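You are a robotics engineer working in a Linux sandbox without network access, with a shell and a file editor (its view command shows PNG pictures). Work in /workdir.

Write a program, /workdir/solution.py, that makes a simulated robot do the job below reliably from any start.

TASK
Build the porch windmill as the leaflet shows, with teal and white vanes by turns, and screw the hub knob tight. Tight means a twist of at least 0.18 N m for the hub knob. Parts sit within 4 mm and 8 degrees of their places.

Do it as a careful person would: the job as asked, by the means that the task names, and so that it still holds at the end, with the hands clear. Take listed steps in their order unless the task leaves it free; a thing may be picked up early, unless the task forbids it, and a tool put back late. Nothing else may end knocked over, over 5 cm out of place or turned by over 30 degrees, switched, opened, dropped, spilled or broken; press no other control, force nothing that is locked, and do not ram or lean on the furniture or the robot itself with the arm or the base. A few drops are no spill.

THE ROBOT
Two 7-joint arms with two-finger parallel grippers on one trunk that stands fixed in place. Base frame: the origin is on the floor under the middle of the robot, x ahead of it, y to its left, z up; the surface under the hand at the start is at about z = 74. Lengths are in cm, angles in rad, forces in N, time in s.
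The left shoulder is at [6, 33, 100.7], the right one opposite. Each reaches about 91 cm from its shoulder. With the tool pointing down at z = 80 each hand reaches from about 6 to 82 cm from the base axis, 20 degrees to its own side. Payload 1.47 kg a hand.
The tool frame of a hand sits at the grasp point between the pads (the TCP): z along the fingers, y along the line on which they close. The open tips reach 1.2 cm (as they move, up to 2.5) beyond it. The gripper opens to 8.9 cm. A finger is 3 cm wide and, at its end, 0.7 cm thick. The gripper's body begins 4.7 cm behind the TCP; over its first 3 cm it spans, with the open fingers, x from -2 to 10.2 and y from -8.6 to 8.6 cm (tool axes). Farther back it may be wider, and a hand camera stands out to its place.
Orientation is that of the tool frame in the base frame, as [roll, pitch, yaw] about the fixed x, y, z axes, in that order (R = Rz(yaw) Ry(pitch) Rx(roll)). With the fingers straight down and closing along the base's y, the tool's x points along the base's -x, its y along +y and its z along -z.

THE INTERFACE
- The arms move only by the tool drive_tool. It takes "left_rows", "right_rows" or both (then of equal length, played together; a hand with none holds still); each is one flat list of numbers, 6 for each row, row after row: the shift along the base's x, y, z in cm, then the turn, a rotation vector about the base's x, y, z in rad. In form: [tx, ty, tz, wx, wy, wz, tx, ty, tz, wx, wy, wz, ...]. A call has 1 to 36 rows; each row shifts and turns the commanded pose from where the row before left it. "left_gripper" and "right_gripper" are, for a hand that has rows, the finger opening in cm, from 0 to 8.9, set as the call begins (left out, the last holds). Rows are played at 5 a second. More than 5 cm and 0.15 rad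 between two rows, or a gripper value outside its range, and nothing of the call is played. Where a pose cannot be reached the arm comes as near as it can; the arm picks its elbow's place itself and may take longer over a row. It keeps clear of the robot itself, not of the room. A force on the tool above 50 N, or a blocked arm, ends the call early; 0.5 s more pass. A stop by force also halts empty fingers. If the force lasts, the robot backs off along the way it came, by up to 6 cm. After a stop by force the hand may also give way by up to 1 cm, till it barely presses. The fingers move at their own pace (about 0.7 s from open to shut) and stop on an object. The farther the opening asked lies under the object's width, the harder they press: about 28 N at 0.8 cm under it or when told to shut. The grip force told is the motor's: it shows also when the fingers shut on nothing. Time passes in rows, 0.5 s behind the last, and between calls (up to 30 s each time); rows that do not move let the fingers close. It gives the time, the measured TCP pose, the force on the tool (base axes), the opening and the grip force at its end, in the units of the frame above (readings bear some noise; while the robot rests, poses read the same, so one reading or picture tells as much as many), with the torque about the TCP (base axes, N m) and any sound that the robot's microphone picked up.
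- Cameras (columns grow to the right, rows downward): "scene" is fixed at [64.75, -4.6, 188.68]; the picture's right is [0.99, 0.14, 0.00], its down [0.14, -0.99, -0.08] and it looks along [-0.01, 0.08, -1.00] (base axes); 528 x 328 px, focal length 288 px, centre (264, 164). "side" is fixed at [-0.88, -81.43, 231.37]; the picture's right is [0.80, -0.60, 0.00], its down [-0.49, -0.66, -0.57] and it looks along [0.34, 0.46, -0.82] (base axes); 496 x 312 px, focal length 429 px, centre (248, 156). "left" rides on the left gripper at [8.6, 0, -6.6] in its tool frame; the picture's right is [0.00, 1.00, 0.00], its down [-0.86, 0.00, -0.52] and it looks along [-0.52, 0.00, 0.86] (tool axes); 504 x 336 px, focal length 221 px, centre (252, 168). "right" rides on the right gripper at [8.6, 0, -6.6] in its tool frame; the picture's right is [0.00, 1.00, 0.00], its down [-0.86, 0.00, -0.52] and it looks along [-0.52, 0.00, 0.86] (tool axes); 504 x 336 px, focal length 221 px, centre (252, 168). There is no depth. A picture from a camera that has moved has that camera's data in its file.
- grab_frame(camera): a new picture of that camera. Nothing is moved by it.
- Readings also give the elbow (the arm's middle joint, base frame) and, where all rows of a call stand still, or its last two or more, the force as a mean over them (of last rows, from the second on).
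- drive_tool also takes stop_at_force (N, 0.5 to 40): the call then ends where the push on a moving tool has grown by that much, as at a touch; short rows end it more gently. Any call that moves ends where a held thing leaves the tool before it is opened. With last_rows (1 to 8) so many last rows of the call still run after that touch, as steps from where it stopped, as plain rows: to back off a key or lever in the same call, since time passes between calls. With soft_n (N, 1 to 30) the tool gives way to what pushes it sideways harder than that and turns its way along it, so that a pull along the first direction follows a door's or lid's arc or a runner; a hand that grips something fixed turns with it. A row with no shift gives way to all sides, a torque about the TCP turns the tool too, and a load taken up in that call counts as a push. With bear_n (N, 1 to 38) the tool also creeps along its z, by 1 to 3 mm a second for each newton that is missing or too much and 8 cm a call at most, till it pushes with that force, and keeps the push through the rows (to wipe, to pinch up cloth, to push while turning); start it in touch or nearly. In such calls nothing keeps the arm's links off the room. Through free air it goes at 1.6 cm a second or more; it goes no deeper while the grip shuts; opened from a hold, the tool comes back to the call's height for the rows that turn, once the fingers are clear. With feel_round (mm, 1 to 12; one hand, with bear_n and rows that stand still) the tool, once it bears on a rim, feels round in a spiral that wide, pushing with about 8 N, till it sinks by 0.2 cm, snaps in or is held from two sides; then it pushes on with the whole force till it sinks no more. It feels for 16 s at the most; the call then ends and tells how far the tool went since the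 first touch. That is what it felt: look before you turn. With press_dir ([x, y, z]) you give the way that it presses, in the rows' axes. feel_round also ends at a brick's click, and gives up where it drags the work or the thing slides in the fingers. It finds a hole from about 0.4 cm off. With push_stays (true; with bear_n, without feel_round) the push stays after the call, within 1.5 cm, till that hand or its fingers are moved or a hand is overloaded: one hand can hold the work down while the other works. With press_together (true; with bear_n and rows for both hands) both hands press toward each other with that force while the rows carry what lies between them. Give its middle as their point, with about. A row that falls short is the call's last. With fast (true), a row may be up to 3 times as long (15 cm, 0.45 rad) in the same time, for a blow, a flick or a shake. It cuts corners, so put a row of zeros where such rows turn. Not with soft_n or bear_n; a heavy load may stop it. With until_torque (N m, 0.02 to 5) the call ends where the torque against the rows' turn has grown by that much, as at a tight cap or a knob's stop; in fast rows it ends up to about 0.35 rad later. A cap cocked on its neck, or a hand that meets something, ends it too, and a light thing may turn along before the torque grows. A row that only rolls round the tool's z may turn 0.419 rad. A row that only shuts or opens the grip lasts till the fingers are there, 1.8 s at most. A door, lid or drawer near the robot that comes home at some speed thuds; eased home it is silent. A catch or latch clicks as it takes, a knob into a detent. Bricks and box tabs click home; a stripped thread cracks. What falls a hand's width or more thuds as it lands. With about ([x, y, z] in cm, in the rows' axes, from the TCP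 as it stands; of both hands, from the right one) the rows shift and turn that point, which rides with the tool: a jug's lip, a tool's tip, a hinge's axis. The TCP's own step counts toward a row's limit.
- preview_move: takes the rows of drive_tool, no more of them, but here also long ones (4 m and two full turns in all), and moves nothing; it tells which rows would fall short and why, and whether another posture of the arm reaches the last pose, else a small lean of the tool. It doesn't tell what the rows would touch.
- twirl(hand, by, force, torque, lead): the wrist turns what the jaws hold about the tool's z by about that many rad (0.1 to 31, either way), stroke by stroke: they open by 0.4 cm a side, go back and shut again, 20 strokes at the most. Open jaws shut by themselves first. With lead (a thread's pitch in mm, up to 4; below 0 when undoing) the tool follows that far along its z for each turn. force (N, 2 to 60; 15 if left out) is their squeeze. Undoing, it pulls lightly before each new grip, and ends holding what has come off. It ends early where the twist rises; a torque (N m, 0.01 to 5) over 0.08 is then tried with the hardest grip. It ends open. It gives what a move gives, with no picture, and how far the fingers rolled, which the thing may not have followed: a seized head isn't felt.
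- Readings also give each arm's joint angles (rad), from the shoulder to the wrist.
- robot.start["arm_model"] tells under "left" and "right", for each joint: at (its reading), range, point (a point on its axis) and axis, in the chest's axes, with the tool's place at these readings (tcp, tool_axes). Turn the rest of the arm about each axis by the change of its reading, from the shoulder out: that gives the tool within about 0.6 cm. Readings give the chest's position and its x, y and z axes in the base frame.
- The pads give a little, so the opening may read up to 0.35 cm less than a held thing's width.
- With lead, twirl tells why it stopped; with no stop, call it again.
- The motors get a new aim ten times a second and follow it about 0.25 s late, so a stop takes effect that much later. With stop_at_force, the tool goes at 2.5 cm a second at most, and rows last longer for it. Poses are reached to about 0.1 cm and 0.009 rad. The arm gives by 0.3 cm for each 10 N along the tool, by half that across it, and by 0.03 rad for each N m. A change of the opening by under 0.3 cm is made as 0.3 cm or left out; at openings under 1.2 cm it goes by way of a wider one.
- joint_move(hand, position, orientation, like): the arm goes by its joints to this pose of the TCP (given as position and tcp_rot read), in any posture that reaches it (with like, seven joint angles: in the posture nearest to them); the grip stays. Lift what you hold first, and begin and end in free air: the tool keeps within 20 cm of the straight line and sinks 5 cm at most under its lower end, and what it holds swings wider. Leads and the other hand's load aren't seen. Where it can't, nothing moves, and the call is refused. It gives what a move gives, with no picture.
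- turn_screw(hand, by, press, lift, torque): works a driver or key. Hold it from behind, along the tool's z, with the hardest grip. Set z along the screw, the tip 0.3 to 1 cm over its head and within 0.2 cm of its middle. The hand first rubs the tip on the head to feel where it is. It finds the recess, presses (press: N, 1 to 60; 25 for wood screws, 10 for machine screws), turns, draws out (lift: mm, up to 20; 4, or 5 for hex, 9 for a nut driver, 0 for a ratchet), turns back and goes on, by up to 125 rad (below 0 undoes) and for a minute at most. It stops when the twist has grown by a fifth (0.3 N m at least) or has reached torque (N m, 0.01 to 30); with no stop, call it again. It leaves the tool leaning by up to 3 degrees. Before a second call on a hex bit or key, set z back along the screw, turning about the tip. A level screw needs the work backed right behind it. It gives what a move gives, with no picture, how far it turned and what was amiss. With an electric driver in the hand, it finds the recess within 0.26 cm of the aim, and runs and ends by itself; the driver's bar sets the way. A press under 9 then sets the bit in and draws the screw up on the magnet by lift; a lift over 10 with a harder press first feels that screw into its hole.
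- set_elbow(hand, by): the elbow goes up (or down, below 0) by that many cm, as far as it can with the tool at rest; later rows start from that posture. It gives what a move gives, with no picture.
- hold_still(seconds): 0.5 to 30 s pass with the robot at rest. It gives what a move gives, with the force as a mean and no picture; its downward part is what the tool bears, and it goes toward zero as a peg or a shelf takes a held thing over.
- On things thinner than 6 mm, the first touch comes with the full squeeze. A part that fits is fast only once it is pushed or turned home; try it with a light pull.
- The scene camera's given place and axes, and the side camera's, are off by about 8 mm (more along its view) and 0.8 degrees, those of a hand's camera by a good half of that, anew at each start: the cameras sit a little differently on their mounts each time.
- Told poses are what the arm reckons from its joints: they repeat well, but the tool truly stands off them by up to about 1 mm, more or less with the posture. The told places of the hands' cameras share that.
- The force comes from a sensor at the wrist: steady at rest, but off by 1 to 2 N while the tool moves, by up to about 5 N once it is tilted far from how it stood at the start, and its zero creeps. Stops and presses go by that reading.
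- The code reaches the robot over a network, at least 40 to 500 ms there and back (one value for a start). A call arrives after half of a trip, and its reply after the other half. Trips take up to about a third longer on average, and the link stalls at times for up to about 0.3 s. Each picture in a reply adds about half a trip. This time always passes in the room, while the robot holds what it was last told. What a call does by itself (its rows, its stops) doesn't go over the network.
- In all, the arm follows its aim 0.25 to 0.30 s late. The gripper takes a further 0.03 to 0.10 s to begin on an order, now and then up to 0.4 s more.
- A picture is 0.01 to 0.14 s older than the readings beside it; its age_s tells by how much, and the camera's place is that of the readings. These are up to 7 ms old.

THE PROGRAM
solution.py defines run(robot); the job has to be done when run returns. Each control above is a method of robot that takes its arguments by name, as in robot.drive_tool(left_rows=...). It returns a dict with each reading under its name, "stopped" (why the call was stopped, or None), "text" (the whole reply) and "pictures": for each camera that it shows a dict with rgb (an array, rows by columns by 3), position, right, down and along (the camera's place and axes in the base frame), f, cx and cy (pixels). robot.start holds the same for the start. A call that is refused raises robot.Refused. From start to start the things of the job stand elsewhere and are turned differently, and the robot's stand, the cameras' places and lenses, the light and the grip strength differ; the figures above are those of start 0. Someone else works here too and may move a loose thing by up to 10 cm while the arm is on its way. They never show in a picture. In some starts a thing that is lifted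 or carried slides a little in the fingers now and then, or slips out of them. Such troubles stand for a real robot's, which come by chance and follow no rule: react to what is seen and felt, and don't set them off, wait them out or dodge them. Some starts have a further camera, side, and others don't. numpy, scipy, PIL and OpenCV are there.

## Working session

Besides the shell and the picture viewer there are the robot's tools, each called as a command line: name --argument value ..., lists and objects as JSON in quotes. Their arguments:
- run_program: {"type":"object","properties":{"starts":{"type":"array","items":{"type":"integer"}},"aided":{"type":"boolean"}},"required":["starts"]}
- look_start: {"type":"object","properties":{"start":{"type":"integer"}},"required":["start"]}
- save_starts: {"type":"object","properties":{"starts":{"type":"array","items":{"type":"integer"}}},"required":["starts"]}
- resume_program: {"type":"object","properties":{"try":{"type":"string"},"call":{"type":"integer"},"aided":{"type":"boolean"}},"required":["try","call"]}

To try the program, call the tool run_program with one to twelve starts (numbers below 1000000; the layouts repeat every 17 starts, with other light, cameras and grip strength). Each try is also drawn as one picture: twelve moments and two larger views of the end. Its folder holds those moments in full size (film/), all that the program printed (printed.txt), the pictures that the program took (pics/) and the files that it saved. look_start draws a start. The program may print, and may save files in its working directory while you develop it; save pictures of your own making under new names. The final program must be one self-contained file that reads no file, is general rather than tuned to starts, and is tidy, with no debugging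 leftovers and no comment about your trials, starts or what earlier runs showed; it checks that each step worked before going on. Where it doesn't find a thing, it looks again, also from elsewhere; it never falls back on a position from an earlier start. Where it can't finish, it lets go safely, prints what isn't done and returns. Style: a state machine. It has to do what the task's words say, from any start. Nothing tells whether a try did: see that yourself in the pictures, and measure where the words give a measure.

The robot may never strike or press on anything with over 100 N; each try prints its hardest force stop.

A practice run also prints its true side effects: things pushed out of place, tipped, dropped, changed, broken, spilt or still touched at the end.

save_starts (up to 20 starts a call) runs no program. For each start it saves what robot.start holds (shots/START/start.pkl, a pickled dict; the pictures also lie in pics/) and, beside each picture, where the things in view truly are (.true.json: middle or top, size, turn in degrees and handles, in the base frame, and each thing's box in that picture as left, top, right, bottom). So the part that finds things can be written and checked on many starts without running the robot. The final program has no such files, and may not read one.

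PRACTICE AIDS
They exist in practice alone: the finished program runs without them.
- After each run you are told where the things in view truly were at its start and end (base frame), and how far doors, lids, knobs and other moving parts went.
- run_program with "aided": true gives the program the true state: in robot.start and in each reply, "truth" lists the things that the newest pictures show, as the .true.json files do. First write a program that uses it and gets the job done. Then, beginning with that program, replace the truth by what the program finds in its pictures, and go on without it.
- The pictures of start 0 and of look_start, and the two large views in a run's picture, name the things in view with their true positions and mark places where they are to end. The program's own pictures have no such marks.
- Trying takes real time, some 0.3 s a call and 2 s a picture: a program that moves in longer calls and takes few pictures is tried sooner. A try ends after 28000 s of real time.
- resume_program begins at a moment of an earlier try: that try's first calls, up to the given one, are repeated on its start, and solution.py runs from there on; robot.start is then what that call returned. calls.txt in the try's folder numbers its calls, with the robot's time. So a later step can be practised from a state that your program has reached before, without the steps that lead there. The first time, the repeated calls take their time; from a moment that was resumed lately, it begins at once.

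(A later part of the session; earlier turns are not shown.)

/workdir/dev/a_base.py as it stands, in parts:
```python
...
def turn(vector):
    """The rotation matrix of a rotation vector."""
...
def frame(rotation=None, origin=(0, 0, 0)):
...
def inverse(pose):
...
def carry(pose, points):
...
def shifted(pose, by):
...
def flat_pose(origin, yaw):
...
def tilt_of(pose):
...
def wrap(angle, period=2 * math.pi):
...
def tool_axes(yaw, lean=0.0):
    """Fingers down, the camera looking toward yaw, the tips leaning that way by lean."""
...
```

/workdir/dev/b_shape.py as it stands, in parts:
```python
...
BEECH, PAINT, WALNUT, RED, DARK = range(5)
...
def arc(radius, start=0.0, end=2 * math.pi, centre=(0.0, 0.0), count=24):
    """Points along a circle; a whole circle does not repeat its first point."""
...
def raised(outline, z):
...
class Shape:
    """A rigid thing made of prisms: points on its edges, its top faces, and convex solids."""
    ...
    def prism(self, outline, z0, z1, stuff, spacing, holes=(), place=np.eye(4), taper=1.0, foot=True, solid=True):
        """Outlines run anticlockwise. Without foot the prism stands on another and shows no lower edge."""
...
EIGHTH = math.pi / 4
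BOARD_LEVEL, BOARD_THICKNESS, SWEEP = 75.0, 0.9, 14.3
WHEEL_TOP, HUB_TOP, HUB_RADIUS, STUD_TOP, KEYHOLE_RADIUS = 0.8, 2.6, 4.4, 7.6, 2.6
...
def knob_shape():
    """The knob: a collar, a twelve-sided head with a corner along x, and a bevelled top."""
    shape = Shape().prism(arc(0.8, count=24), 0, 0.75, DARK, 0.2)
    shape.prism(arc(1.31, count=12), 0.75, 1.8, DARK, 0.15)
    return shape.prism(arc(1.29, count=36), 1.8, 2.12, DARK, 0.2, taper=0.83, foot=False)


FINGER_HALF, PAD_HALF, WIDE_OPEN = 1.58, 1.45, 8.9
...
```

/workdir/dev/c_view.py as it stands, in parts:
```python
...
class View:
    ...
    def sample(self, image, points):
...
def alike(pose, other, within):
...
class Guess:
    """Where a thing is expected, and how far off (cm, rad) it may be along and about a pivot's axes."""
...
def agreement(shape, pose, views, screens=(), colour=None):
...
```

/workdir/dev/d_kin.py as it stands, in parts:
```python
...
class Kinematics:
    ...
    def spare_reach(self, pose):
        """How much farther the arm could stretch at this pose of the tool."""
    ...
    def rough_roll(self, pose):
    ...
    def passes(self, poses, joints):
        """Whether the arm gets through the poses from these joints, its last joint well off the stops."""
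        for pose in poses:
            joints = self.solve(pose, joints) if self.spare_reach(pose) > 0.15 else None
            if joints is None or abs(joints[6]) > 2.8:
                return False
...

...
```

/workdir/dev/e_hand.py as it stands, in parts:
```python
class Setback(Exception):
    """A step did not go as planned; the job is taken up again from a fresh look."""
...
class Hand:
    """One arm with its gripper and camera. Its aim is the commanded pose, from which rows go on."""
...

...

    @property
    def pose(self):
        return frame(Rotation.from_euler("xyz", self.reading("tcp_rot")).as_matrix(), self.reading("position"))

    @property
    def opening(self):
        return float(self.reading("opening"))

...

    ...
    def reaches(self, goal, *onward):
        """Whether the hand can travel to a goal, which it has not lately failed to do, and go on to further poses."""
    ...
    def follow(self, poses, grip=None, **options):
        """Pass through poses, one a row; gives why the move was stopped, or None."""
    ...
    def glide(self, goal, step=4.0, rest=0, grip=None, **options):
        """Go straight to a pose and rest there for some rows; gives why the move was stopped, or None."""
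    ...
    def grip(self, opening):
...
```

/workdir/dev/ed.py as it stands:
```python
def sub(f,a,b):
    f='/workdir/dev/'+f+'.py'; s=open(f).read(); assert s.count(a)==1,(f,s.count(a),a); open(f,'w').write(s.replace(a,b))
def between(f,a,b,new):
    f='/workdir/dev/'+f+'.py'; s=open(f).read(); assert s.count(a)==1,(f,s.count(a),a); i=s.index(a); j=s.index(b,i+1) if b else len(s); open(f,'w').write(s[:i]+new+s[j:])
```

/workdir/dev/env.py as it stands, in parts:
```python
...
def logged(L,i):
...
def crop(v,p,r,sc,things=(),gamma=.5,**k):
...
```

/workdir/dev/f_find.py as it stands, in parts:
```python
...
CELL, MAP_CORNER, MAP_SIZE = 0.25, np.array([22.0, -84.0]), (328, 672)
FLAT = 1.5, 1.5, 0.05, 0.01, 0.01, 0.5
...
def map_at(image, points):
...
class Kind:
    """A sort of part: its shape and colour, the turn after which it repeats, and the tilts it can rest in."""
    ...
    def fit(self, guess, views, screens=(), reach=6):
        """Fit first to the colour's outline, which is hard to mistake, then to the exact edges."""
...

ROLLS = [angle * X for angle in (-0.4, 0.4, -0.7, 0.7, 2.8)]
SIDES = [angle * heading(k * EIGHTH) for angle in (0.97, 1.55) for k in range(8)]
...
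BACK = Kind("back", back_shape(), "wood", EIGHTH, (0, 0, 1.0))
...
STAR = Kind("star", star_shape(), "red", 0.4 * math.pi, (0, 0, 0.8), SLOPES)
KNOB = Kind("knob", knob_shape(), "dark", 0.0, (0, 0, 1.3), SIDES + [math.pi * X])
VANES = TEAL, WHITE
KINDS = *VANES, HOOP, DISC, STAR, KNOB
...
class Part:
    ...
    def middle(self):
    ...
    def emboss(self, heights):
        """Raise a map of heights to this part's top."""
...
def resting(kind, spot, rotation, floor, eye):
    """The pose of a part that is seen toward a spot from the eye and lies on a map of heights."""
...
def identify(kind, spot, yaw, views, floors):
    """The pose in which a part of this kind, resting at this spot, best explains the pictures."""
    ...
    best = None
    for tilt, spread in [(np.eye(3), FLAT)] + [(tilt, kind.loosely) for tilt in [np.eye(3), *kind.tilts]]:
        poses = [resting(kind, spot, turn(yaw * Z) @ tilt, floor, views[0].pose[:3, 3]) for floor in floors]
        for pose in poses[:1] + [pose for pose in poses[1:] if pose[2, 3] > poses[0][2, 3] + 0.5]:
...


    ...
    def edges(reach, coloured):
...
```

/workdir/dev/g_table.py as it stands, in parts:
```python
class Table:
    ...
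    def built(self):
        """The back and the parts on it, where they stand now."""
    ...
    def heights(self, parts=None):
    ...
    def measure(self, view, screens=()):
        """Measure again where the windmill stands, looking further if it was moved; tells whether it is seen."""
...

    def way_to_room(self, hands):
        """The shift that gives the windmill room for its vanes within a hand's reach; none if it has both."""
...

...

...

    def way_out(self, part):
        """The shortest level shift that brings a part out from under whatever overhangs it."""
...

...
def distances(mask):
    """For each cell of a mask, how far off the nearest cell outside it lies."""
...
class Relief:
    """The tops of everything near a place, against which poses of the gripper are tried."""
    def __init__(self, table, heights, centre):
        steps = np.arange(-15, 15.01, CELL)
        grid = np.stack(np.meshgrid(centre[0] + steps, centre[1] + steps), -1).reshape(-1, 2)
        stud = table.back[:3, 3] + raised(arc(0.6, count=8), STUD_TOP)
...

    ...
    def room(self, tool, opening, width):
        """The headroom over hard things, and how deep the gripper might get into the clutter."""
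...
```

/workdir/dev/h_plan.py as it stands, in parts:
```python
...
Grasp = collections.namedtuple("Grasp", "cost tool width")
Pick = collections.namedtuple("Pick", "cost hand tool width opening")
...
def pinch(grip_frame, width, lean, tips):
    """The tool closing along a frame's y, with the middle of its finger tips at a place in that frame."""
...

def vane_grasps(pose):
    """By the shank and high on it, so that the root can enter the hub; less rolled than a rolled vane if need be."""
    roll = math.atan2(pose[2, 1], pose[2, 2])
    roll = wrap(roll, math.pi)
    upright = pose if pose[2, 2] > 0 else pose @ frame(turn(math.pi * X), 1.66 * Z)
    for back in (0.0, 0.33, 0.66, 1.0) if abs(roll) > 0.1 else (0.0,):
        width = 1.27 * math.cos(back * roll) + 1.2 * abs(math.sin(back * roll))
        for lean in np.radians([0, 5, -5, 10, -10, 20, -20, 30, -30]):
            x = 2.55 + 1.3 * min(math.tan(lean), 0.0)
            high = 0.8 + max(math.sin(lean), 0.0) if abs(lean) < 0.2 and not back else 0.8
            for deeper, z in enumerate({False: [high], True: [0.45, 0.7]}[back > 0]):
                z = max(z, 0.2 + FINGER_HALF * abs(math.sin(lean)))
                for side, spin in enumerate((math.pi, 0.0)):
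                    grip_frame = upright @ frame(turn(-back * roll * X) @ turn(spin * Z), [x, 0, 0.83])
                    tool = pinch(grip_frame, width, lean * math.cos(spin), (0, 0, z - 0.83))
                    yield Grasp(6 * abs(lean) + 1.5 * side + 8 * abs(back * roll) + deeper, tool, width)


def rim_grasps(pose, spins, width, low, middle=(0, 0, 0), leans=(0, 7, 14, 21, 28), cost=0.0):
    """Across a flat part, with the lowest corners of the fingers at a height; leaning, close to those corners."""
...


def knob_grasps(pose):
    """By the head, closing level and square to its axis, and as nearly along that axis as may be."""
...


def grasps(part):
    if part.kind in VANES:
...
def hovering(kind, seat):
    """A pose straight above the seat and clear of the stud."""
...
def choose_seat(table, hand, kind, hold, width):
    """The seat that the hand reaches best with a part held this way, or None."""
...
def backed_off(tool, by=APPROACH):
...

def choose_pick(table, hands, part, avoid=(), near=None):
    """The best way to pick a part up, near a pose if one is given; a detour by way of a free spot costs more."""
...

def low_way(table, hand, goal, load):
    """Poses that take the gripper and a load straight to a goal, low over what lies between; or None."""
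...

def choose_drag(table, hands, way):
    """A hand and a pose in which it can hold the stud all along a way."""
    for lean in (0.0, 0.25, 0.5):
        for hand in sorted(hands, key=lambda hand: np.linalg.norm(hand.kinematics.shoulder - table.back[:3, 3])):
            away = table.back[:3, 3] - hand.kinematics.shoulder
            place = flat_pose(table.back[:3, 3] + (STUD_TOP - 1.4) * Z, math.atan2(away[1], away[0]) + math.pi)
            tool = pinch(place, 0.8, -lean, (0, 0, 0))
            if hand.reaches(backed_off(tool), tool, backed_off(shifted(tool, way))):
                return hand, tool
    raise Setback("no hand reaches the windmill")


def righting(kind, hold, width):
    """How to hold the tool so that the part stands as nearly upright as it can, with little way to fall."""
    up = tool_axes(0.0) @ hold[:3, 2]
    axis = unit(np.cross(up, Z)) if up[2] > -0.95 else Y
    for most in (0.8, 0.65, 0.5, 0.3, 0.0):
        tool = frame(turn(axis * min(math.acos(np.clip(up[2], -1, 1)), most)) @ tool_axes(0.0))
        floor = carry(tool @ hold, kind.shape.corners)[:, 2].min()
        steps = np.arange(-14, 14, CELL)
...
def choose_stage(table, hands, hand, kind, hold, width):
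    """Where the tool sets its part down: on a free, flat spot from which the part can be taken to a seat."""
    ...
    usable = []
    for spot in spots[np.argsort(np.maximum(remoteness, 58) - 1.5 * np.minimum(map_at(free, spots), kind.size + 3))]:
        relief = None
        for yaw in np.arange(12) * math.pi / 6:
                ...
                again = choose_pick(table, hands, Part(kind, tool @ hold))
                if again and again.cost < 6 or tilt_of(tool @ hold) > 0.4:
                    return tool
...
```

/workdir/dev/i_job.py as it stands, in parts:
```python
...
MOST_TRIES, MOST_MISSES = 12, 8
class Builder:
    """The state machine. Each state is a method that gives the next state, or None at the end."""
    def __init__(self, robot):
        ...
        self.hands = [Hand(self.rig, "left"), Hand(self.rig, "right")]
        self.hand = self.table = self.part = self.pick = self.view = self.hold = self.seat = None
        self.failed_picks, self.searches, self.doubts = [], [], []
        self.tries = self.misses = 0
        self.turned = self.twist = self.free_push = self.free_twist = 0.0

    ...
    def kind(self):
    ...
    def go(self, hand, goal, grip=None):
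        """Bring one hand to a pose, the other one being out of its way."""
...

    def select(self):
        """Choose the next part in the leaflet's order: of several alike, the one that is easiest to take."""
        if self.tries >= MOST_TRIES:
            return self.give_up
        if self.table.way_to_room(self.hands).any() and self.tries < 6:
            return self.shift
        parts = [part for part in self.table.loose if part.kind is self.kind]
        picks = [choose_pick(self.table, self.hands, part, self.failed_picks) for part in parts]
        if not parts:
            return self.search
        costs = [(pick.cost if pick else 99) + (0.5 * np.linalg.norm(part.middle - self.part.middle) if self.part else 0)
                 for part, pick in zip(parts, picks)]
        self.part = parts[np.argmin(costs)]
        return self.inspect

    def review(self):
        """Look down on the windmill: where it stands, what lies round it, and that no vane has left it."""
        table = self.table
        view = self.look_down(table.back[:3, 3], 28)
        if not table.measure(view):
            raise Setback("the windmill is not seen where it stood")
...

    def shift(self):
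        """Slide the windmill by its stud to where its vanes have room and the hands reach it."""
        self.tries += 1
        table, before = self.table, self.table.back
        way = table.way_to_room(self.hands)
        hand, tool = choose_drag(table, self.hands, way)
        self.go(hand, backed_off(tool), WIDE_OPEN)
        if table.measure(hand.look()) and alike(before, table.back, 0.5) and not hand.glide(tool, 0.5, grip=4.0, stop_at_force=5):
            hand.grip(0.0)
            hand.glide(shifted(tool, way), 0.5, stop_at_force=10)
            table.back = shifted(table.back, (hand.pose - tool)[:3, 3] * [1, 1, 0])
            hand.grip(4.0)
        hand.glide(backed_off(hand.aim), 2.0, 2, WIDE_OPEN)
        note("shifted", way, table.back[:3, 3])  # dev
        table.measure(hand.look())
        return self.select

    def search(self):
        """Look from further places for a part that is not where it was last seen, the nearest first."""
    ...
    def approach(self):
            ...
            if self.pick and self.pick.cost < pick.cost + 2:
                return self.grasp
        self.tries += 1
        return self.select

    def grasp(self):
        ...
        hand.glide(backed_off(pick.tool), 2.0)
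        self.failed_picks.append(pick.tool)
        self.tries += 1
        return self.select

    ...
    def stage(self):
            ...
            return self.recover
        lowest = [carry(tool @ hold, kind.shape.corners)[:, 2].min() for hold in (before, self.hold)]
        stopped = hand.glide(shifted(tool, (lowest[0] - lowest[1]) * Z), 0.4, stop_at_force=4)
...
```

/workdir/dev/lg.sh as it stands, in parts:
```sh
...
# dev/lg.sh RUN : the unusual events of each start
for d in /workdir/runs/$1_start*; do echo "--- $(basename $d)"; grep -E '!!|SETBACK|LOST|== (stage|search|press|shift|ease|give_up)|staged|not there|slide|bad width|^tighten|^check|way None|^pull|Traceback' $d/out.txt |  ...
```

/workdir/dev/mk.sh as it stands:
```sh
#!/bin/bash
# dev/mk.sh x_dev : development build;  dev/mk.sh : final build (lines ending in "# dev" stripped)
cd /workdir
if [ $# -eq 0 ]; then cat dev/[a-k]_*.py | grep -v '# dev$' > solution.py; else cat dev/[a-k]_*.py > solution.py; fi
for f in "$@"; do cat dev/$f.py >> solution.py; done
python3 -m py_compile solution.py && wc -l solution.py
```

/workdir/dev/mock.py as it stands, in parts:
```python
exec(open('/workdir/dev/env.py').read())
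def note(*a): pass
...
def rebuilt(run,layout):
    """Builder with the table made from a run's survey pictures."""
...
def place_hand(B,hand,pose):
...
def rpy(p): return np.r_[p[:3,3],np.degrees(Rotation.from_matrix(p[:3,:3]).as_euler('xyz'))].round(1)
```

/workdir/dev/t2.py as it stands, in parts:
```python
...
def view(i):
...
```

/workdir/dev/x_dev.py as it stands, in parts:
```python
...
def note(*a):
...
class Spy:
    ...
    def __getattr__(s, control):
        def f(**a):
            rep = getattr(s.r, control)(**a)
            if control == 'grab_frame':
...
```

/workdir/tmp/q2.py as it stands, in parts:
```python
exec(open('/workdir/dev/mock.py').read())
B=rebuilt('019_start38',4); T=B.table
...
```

```bash
cd /workdir && cat > tmp/e3.py <<'EOF'
import sys; sys.path.insert(0,'/workdir/dev')
from ed import *
sub('d_kin','"""Whether the arm gets through the poses from these joints, its last joint well off the stops."""','"""Whether the arm gets through the poses from these joints without swinging its elbow far out."""')
sub('d_kin','abs(joints[6]) > 2.8','abs(joints[2]) > 1.25')
between('h_plan','def choose_pick','def low_way','''def strain(hand, tool):
    """A small cost for a pose that is far from the hand's shoulder or near the end of its wrist's roll."""
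    roll = abs(hand.kinematics.rough_roll(tool))
    return 0.005 * np.linalg.norm(hand.kinematics.shoulder - tool[:3, 3]) + 0.03 * roll + max(0.0, roll - 2.4)


def choose_pick(table, hands, part, avoid=(), near=None):
    """The best way to pick a part up, near a pose if one is given; a detour by way of a free spot costs more."""
    relief = Relief(table, table.heights([other for other in table.loose if other is not part]), part.middle)
    options = []
    for grasp in grasps(part):
        if grasp.tool[2, 2] > -0.5 or near is not None and not alike(grasp.tool, near, 2.5):
            continue
        poses = backed_off(grasp.tool), grasp.tool, shifted(grasp.tool, 3 * Z)
        able = [(hand, strain(hand, grasp.tool)) for hand in hands
                if all(hand.kinematics.spare_reach(pose) > 0.5 for pose in poses)]
        for narrow, slack in enumerate((1.6, 0.7)) if able else ():
            headroom, brush = relief.room(grasp.tool, grasp.width + slack, grasp.width)
            if headroom > -0.25:
                cost = grasp.cost + narrow + 0.7 * brush + 40 * max(0.0, 0.05 - headroom)
                cost += 4 * sum(alike(grasp.tool, failed, 0.8) for failed in avoid)
                options += [(Pick(cost + extra + 8 * detour, hand, grasp.tool, grasp.width, grasp.width + slack), detour, poses)
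                            for hand, extra in able for detour in (False, True)]
    for pick, detour, poses in sorted(options, key=lambda option: option[0].cost):
        hold = inverse(pick.tool) @ part.pose
        if (detour or choose_seat(table, pick.hand, part.kind, hold, pick.width) is not None) and pick.hand.reaches(*poses):
            return pick
    return None


''')
between('h_plan','def vane_grasps','def rim_grasps','''def vane_grasps(pose):
    """By the shank and high on it, so that the root can enter the hub; less rolled than a rolled vane if need be."""
    roll = wrap(math.atan2(pose[2, 1], pose[2, 2]), math.pi)
    upright = pose if pose[2, 2] > 0 else pose @ frame(turn(math.pi * X), 1.66 * Z)
    for back in (0.0, 0.33, 0.66, 1.0) if abs(roll) > 0.1 else (0.0,):
        width = 1.27 * math.cos(back * roll) + 1.2 * abs(math.sin(back * roll))
        for lean in np.radians([0, 5, -5, 10, -10, 20, -20, 30, -30]):
            x, corner = 2.55 + 1.3 * min(math.tan(lean), 0.0), FINGER_HALF * abs(math.sin(lean))
            high = 0.8 + max(math.sin(lean), 0.0) if abs(lean) < 0.2 else 0.8
            for rank, z in enumerate([0.45, 0.7] if back else [high, 0.7 + corner, 1.02 + corner]):
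                for side, spin in enumerate((math.pi, 0.0)):
                    grip_frame = upright @ frame(turn(-back * roll * X) @ turn(spin * Z), [x, 0, 0.83])
                    tool = pinch(grip_frame, width, lean * math.cos(spin), (0, 0, max(z, 0.2 + corner) - 0.83))
                    yield Grasp(6 * abs(lean) + 1.5 * side + 8 * abs(back * roll) + rank, tool, width)


''')
sub('h_plan','''    for spot in spots[np.argsort(np.maximum(remoteness, 58) - 1.5 * np.minimum(map_at(free, spots), kind.size + 3))]:
''','''    costs = np.maximum(remoteness, 62) + 0.15 * np.linalg.norm(spots - hand.aim[:2, 3], axis=1)
    for spot in spots[np.argsort(costs - 1.5 * np.minimum(map_at(free, spots), kind.size + 3))]:
''')
sub('h_plan','again.cost < 6','again.cost < 4')
EOF
python3 tmp/e3.py && cat > dev/t_a.py <<'EOF'
exec(open('/workdir/dev/mock.py').read())
for run,lay in [a.split(':') for a in sys.argv[1:]]:
    B=rebuilt(run,int(lay)); T=B.table; B.rig.height=T.level+15.6; print(run)
    for part in sorted(T.loose,key=lambda p:KINDS.index(p.kind)):
        t=time.time(); p=choose_pick(T,B.hands,part); dt=time.time()-t
        if p is None: print('  ',part.kind.name,part.middle.round(0),'NONE'); continue
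        hold=inverse(p.tool)@part.pose; place_hand(B,p.hand,shifted(p.tool,3*Z)); seat=choose_seat(T,p.hand,part.kind,hold,p.width)
        T.loose.remove(part)
        goal=T.back@hovering(part.kind,seat)@inverse(hold) if seat is not None else shifted(choose_stage(T,B.hands,p.hand,part.kind,hold,p.width),4*Z)
        way=low_way(T,p.hand,goal,carry(hold,part.kind.shape.edges[::8,0])); T.loose.append(part)
        print('  ',part.kind.name,part.middle.round(0),p.hand.name,'%.1f'%p.cost,'roll %.1f'%p.hand.roll,'lean %.0f'%np.degrees(np.arccos(-p.tool[2,2])),'' if seat is not None else 'stage %s'%goal[:2,3].round(0),'' if way else 'NO WAY','%.1fs'%dt)
EOF
python3 dev/t_a.py 024_start61:10 024_start59:8 024_start55:4 024_start56:5
```

```text
024_start61
   teal vane [58. 32. 76.] left 0.3 roll 0.0 lean 1   0.1s
   teal vane [58. 51. 76.] left 0.3 roll 0.4 lean 0   0.1s
   teal vane [74. 42. 76.] left 0.3 roll 0.2 lean 1   0.1s
   teal vane [74. 57. 75.] left 13.0 roll -2.8 lean 20 stage [41. 18.]  0.0s
   white vane [58. 42. 76.] left 0.3 roll 0.2 lean 1   0.1s
   white vane [ 48. -31.  76.] right 0.3 roll 1.3 lean 1   0.1s
   white vane [74. 32. 76.] left 0.3 roll -0.0 lean 1   0.1s
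   white vane [ 51. -12.  76.] left 0.3 roll 0.9 lean 1   0.1s
   hoop [ 69. -13.  76.] right 1.1 roll 0.1 lean 7   0.2s
   disc [ 76. -33.  76.] right 1.1 roll 0.7 lean 12   0.2s
   star [ 66. -28.  76.] right 1.0 roll -0.3 lean 6   0.1s
   knob [ 60. -31.  76.] right 8.3 roll 0.0 lean 0 stage [ 40. -18.]  0.7s
024_start59
   teal vane [58. 51. 76.] left 0.3 roll 0.4 lean 0   0.1s
   teal vane [58. 31. 76.] left 0.3 roll -0.0 lean 1   0.1s
   teal vane [74. 41. 76.] left 0.3 roll 0.1 lean 0   0.1s
   teal vane [72. 58. 76.] left 0.4 roll -0.7 lean 17   0.1s
   white vane [58. 41. 76.] left 0.3 roll 0.2 lean 1   0.1s
   white vane [ 49. -35.  76.] right 0.3 roll 0.9 lean 10   0.1s
   white vane [74. 31. 76.] left 0.3 roll -0.0 lean 1   0.1s
   white vane [ 51. -13.  76.] right 0.3 roll 2.1 lean 1   0.1s
   hoop [ 69. -14.  76.] right 1.1 roll 0.0 lean 7   0.2s
   disc [ 79. -32.  76.] right 1.1 roll 0.0 lean 7   0.1s
   star [ 64. -32.  76.] right 0.9 roll -0.1 lean 6   0.1s
   knob [ 58. -29.  76.] right 8.3 roll 0.1 lean 0 stage [ 40. -18.]  0.7s
024_start55
   teal vane [80. 21. 76.] left 11.9 roll 2.5 lean 30 stage [46. 16.]  0.0s
   teal vane [62. 12. 76.] left 0.3 roll -0.4 lean 1   0.1s
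   teal vane [62. 31. 76.] left 0.3 roll -0.0 lean 1   0.0s
   teal vane [78. 32. 76.] left 0.4 roll -0.0 lean 1   0.0s
   white vane [62. 22. 76.] left 0.3 roll -0.2 lean 1   0.1s
   white vane [78. 12. 77.] left 0.4 roll -0.3 lean 0   0.0s
   white vane [ 56. -32.  76.] right 0.3 roll 1.7 lean 1   0.1s
   white vane [ 56. -47.  76.] right 0.3 roll 1.4 lean 1   0.1s
   hoop [ 74. -33.  76.] right 0.4 roll -0.0 lean 0   0.1s
   disc [ 81. -50.  76.] right 1.9 roll 0.0 lean 14   0.1s
   star [ 71. -52.  75.] right 1.0 roll -2.0 lean 12   0.1s
   knob [ 64. -52.  76.] right 0.3 roll -0.0 lean 0   0.5s
024_start56
   teal vane [61. 22. 76.] left 0.3 roll -0.2 lean 0   0.1s
   teal vane [60. 41. 76.] left 0.3 roll 0.1 lean 1   0.1s
   teal vane [77. 32. 76.] left 0.3 roll -0.0 lean 1   0.1s
   teal vane [83. 44. 76.] left 0.9 roll 0.9 lean 6   0.0s
   white vane [ 55. -22.  76.] right 0.3 roll 1.9 lean 1   0.1s
   white vane [ 46. -38.  76.] right 1.4 roll -2.9 lean 16   0.1s
   white vane [77. 22. 76.] left 0.4 roll -0.2 lean 0   0.0s
   white vane [61. 31. 77.] left 0.3 roll -0.0 lean 1   0.1s
   hoop [ 73. -23.  76.] right 0.4 roll 0.1 lean 0   0.2s
   disc [ 82. -43.  76.] right 2.6 roll 0.7 lean 16   0.1s
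   star [ 71. -39.  76.] right 0.4 roll -0.1 lean 0   0.1s
   knob [ 63. -40.  76.] right 0.3 roll -0.1 lean 0   0.6s
```

```bash
cd /workdir && cat > tmp/e4.py <<'EOF'
import sys; sys.path.insert(0,'/workdir/dev')
from ed import *
sub('b_shape','''    """The knob: a collar, a twelve-sided head with a corner along x, and a bevelled top."""
    shape = Shape().prism(arc(0.8, count=24), 0, 0.75, DARK, 0.2)
''','''    """The knob: a collar with its bore, a twelve-sided head with a corner along x, and a bevelled top."""
    shape = Shape().prism(arc(0.8, count=24), 0, 0.75, DARK, 0.2)
    shape.prism(arc(0.42, count=24)[::-1], 0, 0.3, BEECH, 0.2, solid=False)
''')
EOF
python3 tmp/e4.py; cat > dev/t_b.py <<'EOF'
exec(open('/workdir/dev/mock.py').read())
B=rebuilt('024_start59',8); T=B.table; L=B.L; ims=[]
for i in (100,101,103,104,106):
    v=logged(L,i); spot=np.array([58.8,-1.3,76.2]); floors=(T.ground,T.ground)
    for tilt,spread in [(np.eye(3),FLAT),(turn(math.pi*X),FLAT),(turn(math.pi*X),KNOB.loosely)]:
        pose=resting(KNOB,spot,tilt,T.ground,v.pose[:3,3]); pose=KNOB.fit(Guess(pose,spread,frame(None,carry(pose,KNOB.middle))),[v])
        print(i,rpy(pose),[round(agreement(KNOB.shape,pose,[v],(),c),2) for c in (None,'dark')])
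        if spread is FLAT and tilt[2,2]<0: ims.append(crop(v,spot,28,7,[(KNOB.shape,pose)]))
    p=identify(KNOB,spot,0,[v],floors); print('  ->',rpy(p.pose),p.match); ims.append(crop(v,spot,28,7,[(KNOB.shape,p.pose)]))
sheet(ims,['']*len(ims),4,'/workdir/tmp/a.png',1.0)
EOF
python3 dev/t_b.py
```

```text
100 [58.8 -1.5 74.9  0.  -0.1  5.4] [0.48, 0.42]
100 [  58.8   -1.4   77.  -180.    -0.1    6.4] [0.55, 0.28]
100 [ 59.   -0.5  76.9 175.8 -12.4 -10.9] [0.34, 0.3]
  -> [58.8 -1.5 74.9  0.  -0.1  5.4] 0.4524235129356384
101 [59.  -1.2 74.9 -0.2  0.1 -0.4] [0.47, 0.75]
101 [ 58.8  -1.3  77.  179.6  -0.2  -6.6] [0.61, 0.71]
101 [ 58.8  -1.3  77.  176.1  -3.6   5.4] [0.66, 0.75]
  -> [ 58.6  -2.2  75.8 -62.7  -3.8 -20. ] 0.6912960196949174
103 [58.9 -1.5 74.9  0.2 -0.1  0.2] [0.38, 0.57]
103 [  58.8   -1.3   77.  -180.     0.2    4.5] [0.46, 0.6]
103 [  59.5   -1.6   76.9 -173.3   22.9    3.4] [0.31, 0.6]
  -> [ 58.2  -1.6  75.3 -13.3  31.7  -3.1] 0.567740858702829
104 [58.8 -1.3 74.9  0.  -0.1  2.3] [0.25, 0.66]
104 [  58.8   -1.3   77.  -180.     0.1    1. ] [0.41, 0.63]
104 [  59.5   -1.5   76.8 -179.6   24.7   -4.5] [0.3, 0.61]
  -> [ 59.5  -0.7  75.4  37.7 -27.  -10.8] 0.5308960384417344
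106 [58.9 -1.6 74.9  0.   0.  -4. ] [0.37, 0.45]
106 [ 58.8  -1.3  77.  179.9   0.2   0.5] [0.39, 0.6]
106 [  59.4   -1.8   76.8 -165.4   16.8   14.1] [0.27, 0.52]
  -> [ 59.6  -2.1  75.4 -42.8 -27.4  17.8] 0.5716845628447799
```

View /workdir/tmp/a.png

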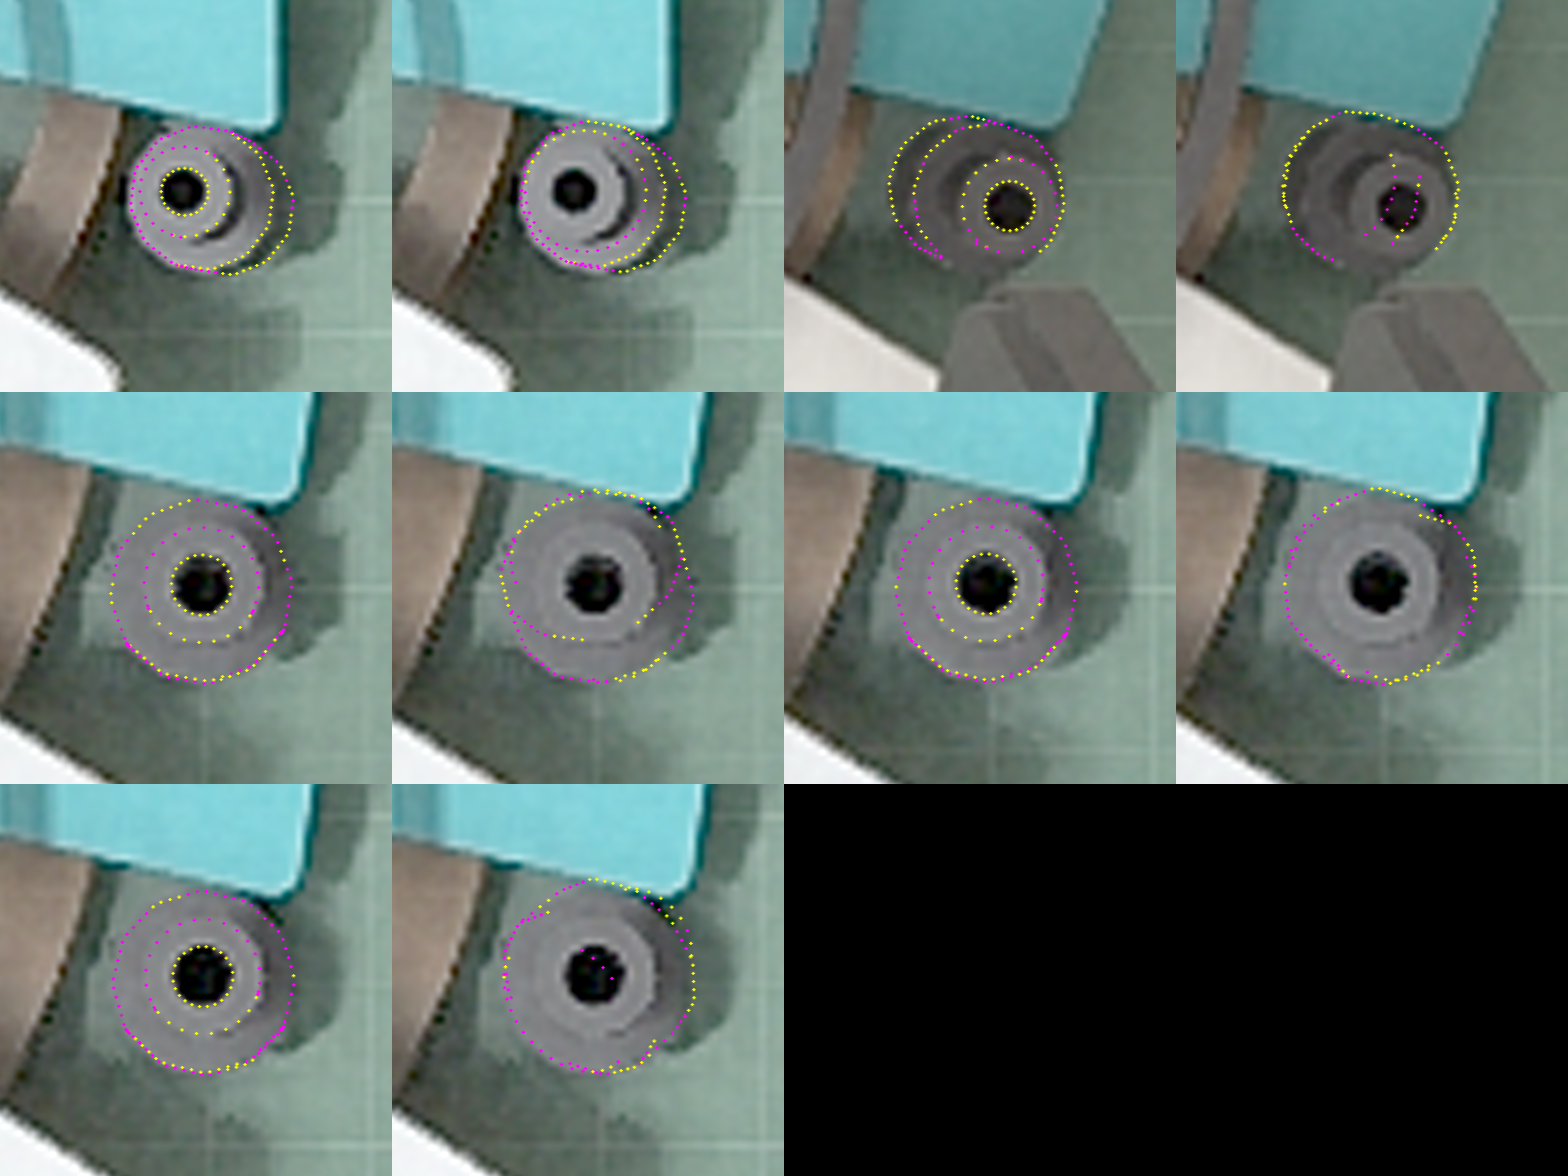

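```bash
cd /workdir && cat > tmp/e5.py <<'EOF'
import sys; sys.path.insert(0,'/workdir/dev')
from ed import *
sub('f_find','''ROLLS = [angle''','''class Knob(Kind):
    """The knob's outline hardly tells which way up it lies, but its black bore does."""

    def match(self, pose, views, screens=()):
        bore, rim = (np.median([view.sample(view.rgb[..., 1], carry(pose, raised(arc(radius), 0))) for view in views])
                     for radius in (0.2, 0.62))
        return super().match(pose, views, screens) + 0.3 * (pose[2, 2] < -0.7 and bore < 0.65 * rim)


ROLLS = [angle''')
sub('f_find','KNOB = Kind("knob", knob_shape(), "dark", 0.0, (0, 0, 1.3), SIDES + [math.pi * X])','KNOB = Knob("knob", knob_shape(), "dark", 0.0, (0, 0, 1.3), SIDES + [math.pi * X])')
sub('f_find','''    for tilt, spread in [(np.eye(3), FLAT)] + [(tilt, kind.loosely) for tilt in [np.eye(3), *kind.tilts]]:
''','''    level = [turn(math.pi * X), np.eye(3)] if kind is KNOB else [np.eye(3)]
    for tilt, spread in [(tilt, FLAT) for tilt in level] + [(tilt, kind.loosely) for tilt in [np.eye(3), *kind.tilts]]:
''')
sub('f_find','SIDES + [math.pi * X])','SIDES)')
sub('f_find','''        return super().match(pose, views, screens) + 0.3 * (pose[2, 2] < -0.7 and bore < 0.65 * rim)
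''','''        evidence = 0.0 if pose[2, 2] > -0.8 else 0.3 if bore < 0.65 * rim else -0.3
        return super().match(pose, views, screens) + evidence
''')
between('h_plan','def knob_grasps','def grasps(part)','''def awkwardness(tool, axis):
    """A cost for how far a part's axis is off the tool's; the tool can lean farther with its camera uppermost."""
    angle = math.acos(np.clip(-tool[:3, 2] @ axis, -1, 1))
    return 4 * angle + (3.0 if angle > 0.6 and tool[:3, 0] @ axis < 0 else 0.0)


def knob_grasps(pose):
    """By the head, closing level and square to its axis, and as nearly along that axis as may be."""
    axis = pose[:3, 2] if tilt_of(pose) > 0.2 else Z
    if abs(axis[2]) > 0.95:
        yaws = np.arange(24) * math.pi / 12
    else:
        yaws = math.atan2(axis[1], axis[0]) + np.array([0, math.pi])
    for yaw in yaws:
        for lean in np.radians([0, 10, -10, 20, -20, 30, -30, 38, -38]):
            for beyond in (0.7, 0.45, 0.22, -0.1):
                tips = beyond * tool_axes(0.0, lean)[:, 2]
                tool = pinch(flat_pose(carry(pose, KNOB.middle), yaw), 2.64, lean, tips)
                yield Grasp(awkwardness(tool, axis) + (0.7 - beyond) * (4 if axis[2] > 0 else 1), tool, 2.64)


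''')
sub('h_plan','for most in (0.8, 0.65, 0.5, 0.3, 0.0):','for most in (1.0, 0.9, 0.8, 0.65, 0.5, 0.3, 0.0):')
between('h_plan','def choose_drag','def righting','''def choose_drag(table, hands, way):
    """How to hold the windmill, by its stud or else by the star, all along a way."""
    spins = [(k * EIGHTH, 0.0) for k in range(8)]
    top = table.built[-1]
    holds = grasps(top) if top.kind is STAR else rim_grasps(table.back, spins, 0.8, STUD_TOP - 1.4)
    picks = [Pick(grasp.cost + strain(hand, grasp.tool), hand, grasp.tool, grasp.width, grasp.width + 2.5)
             for grasp in holds for hand in hands]
    for pick in sorted(picks, key=lambda pick: pick.cost):
        if pick.hand.reaches(backed_off(pick.tool), pick.tool, shifted(pick.tool, way), backed_off(shifted(pick.tool, way))):
            return pick
    raise Setback("no hand reaches the windmill")


''')
between('g_table','    def way_to_room','    def way_out','''    def way_to_room(self, hands, margin):
        """The shift that brings the windmill within a hand's reach and a margin clear of all else, if it is not."""
        taken = self.clutter - self.ground
        for part in self.loose:
            part.emboss(taken)
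        room, hub = distances(taken < 1.5), self.back[:3, 3]

        def remoteness(spot):
            return min(np.linalg.norm((hand.kinematics.shoulder - spot)[:2]) for hand in hands)

        if map_at(room, hub) < SWEEP + margin or remoteness(hub) > 70.0:
            least = min(map_at(room, hub) - 0.3, SWEEP if self.fitted else BACK.size)
            steps = np.arange(-12, 12.1, 0.5)
            ways = [np.array([x, y, 0]) for x in steps for y in steps]
            for way in sorted(ways, key=lambda way: np.linalg.norm((hub + way)[:2] - self.middle)):
                rooms = map_at(room, hub + np.linspace(0, 1, 12)[:, None] * way)
                if rooms[-1] > SWEEP + max(margin, 0.0) + 0.6 and rooms.min() > least and remoteness(hub + way) < 69.0:
                    return way
        return 0 * X

''')
sub('g_table','''        steps = np.arange(-15, 15.01, CELL)
''','''        steps = np.r_[np.arange(-33, -12, 1.5), np.arange(-12, 12, CELL), np.arange(12, 34, 1.5)]
''')
between('i_job','    def select(self)','    def review','''    def select(self):
        """Choose the next part in the leaflet's order: of several alike, one that is in the way, or the easiest."""
        if self.tries >= MOST_TRIES:
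            return self.give_up
        table, last = self.table, self.part
        parts = [part for part in table.loose if part.kind is self.kind]
        if not parts:
            return self.search
        picks = [choose_pick(table, self.hands, part, self.failed_picks) for part in parts]
        costs = [(pick.cost if pick else 99) - 50 * table.in_the_way(part)
                 + (0.5 * np.linalg.norm(part.middle - last.middle) if last else 0) for part, pick in zip(parts, picks)]
        self.part, pick = min(zip(parts, picks), key=lambda option: costs[parts.index(option[0])])
        if table.in_the_way(self.part):
            margin = 2.0 if pick is None or self.failed_picks else -SWEEP
        else:
            margin = 0.4 if self.kind in VANES else -SWEEP
        self.way = table.way_to_room(self.hands, margin)
        return self.shift if self.way.any() and self.tries % 4 < 3 else self.inspect

''')
between('i_job','    def shift(self)','    def search','''    def shift(self):
        """Slide the windmill to where it has room and the hands reach it."""
        self.tries += 1
        table, before = self.table, self.table.back
        _, hand, tool, _, opening = choose_drag(table, self.hands, self.way)
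        self.go(hand, backed_off(tool), WIDE_OPEN)
        if table.measure(hand.look()) and alike(before, table.back, 0.5):
            if not hand.glide(tool, 0.5, grip=opening, stop_at_force=5):
                hand.grip(0.0)
                hand.glide(shifted(tool, self.way), 0.5, stop_at_force=10)
                table.back = shifted(table.back, (hand.pose - tool)[:3, 3] * [1, 1, 0])
                hand.grip(opening)
            hand.glide(backed_off(hand.aim), 2.0)
        note("shifted", self.way, table.back[:3, 3])  # dev
        return self.review

''')
sub('i_job','self.hold = self.seat = None','self.hold = self.seat = self.way = None')
sub('g_table','''    def way_to_room''','''    def in_the_way(self, part):
        """Whether a part lies within the round that the windmill takes up."""
        return np.linalg.norm(carry(inverse(self.back) @ part.pose, part.kind.shape.corners)[:, :2], axis=1).min() < SWEEP

    def way_to_room''')
EOF
python3 tmp/e5.py; cat > dev/x_drop.py <<'EOF'


_travel = Hand.travel
DROP = dict(rng=None, B=None, done=set())
_init = Builder.__init__
def init(self, robot):
    _init(self, robot); DROP['B'] = self; DROP['rng'] = np.random.default_rng(int(abs(robot.start['left_position'][0] * 1000 + robot.start['right_position'][1] * 7000)))
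Builder.__init__ = init
def travel(self, goal, grip=None, way=None):
    B = DROP['B']; key = len(B.table.fitted) if B.table else 0
    if way and key not in DROP['done']:
        DROP['done'].add(key)
        left = min(len(way) - 1, int(DROP['rng'].uniform(0, 1) ** 1.3 * 11)); k = len(way) - left
        self.parked = False
        self.glide(way[0], 2.0); self.follow(way[1:max(k - 1, 1)]); self.follow(way[max(k - 1, 1):k + 1] or [self.aim], min(8.9, self.opening + 1.2))
        note('FORCED DROP', B.kind.name, 'r %.1f z %.1f' % (np.linalg.norm((self.aim - B.table.back)[:2, 3]), self.aim[2, 3] - B.table.level), 'call', DEV['spy'].calls)
        self.grip(0.0)
        raise Setback('forced')
    return _travel(self, goal, grip, way)
Hand.travel = travel
EOF
sed -i 's/rep = getattr(s.r, control)(\*\*a)/rep = getattr(s.r, control)(**a); s.calls += 1/' dev/x_dev.py
dev/mk.sh x_dev x_drop; python3 dev/t_b.py | grep -e '->'; python3 dev/t_a.py 018_start7:7 2>&1 | tail -3; head -3 runs/024_start59/calls.txt
```

```text
1986 solution.py
  -> [  58.8   -1.4   77.  -180.    -0.1    6.4] 0.7185643494129181
  -> [ 58.8  -1.3  77.  179.6  -0.2  -6.6] 0.9600714027881623
  -> [  58.8   -1.3   77.  -180.     0.2    4.5] 0.829430165886879
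  -> [  58.8   -1.3   77.  -180.     0.1    1. ] 0.8185772925615311
  -> [ 58.8  -1.3  77.  179.9   0.2   0.5] 0.7935002774000168
   disc [ 78. -48.  76.] right 1.1 roll 0.1 lean 7   0.1s
   star [ 67. -51.  76.] right 0.4 roll -2.0 lean 19   0.1s
   knob [ 60. -58.  75.] right 11.2 roll -1.1 lean 20 stage [ 40. -20.]  0.1s
1 3.0 s joint_move
2 4.2 s drive_tool
3 7.4 s joint_move
```

```bash
cd /workdir && cat > tmp/e6.py <<'EOF'
import sys; sys.path.insert(0,'/workdir/dev')
from ed import *
between('i_job','        picks = [choose_pick(table, self.hands, part, self.failed_picks) for part in parts]','    def review','''
        def cost(part):
            pick = choose_pick(table, self.hands, part, self.failed_picks)
            nearness = 0.5 * np.linalg.norm(part.middle - last.middle) if last else 0.0
            return (pick.cost if pick else 40) + nearness - 50 * table.in_the_way(part)

        self.part = min(parts, key=cost)
        if table.in_the_way(self.part):
            margin = 2.0 if self.stuck and self.part.lowest < table.level + 0.4 else -SWEEP
        else:
            margin = 0.4 if self.kind in VANES else -SWEEP
        self.way, self.stuck = table.way_to_room(self.hands, margin), False
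        return self.shift if self.way.any() and self.tries % 4 < 3 else self.inspect

''')
sub('i_job','''                return self.grasp
        self.tries += 1
''','''                return self.grasp
        self.tries, self.stuck = self.tries + 1, True
''')
sub('i_job','''        self.failed_picks.append(pick.tool)
        self.tries += 1
''','''        self.failed_picks.append(pick.tool)
        self.tries, self.stuck = self.tries + 1, True
''')
sub('i_job','self.tries = self.misses = 0\n','self.tries, self.misses, self.stuck = 0, 0, False\n')
sub('f_find','''    @property
    def screen(self):''','''    @property
    def lowest(self):
        return carry(self.pose, self.kind.shape.corners)[:, 2].min()

    @property
    def screen(self):''')
sub('i_job','lowest = [carry(tool @ hold, kind.shape.corners)[:, 2].min() for hold in (before, self.hold)]','lowest = [Part(kind, tool @ hold).lowest for hold in (before, self.hold)]')
sub('h_plan','floor = carry(tool @ hold, kind.shape.corners)[:, 2].min()','floor = Part(kind, tool @ hold).lowest')
EOF
python3 tmp/e6.py; dev/mk.sh x_dev x_drop
cat > dev/dr.sh <<'EOF'
#!/bin/bash
# dev/dr.sh RUN : what followed each drop
for d in /workdir/runs/$1_start*; do echo "--- $(basename $d)"; grep -vE 'SETBACK forced|^LOST' $d/out.txt | awk '
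/FORCED DROP|left the tool/ {printf "\n%s | ", substr($0,1,52); on=1; next}
on && /^== (search|stage|shift|press|ease|give_up)/ {printf "%s ", $2}
on && /^(teal|white|hoop|disc|star|knob).*moved/ {m=$0; sub(/.*match /,"",m); sub(/tilt /,"t",m); printf "(%s) ", m}
on && /^(not there|bad width|slide|SETBACK|Traceback)/ {printf "%s ", $1}
on && /^down stopped/ {printf "blocked "}
on && /^seated/ {printf "SEATED "; on=0}
END {print ""}'; done
EOF
chmod +x dev/dr.sh
```

```text
1993 solution.py
```

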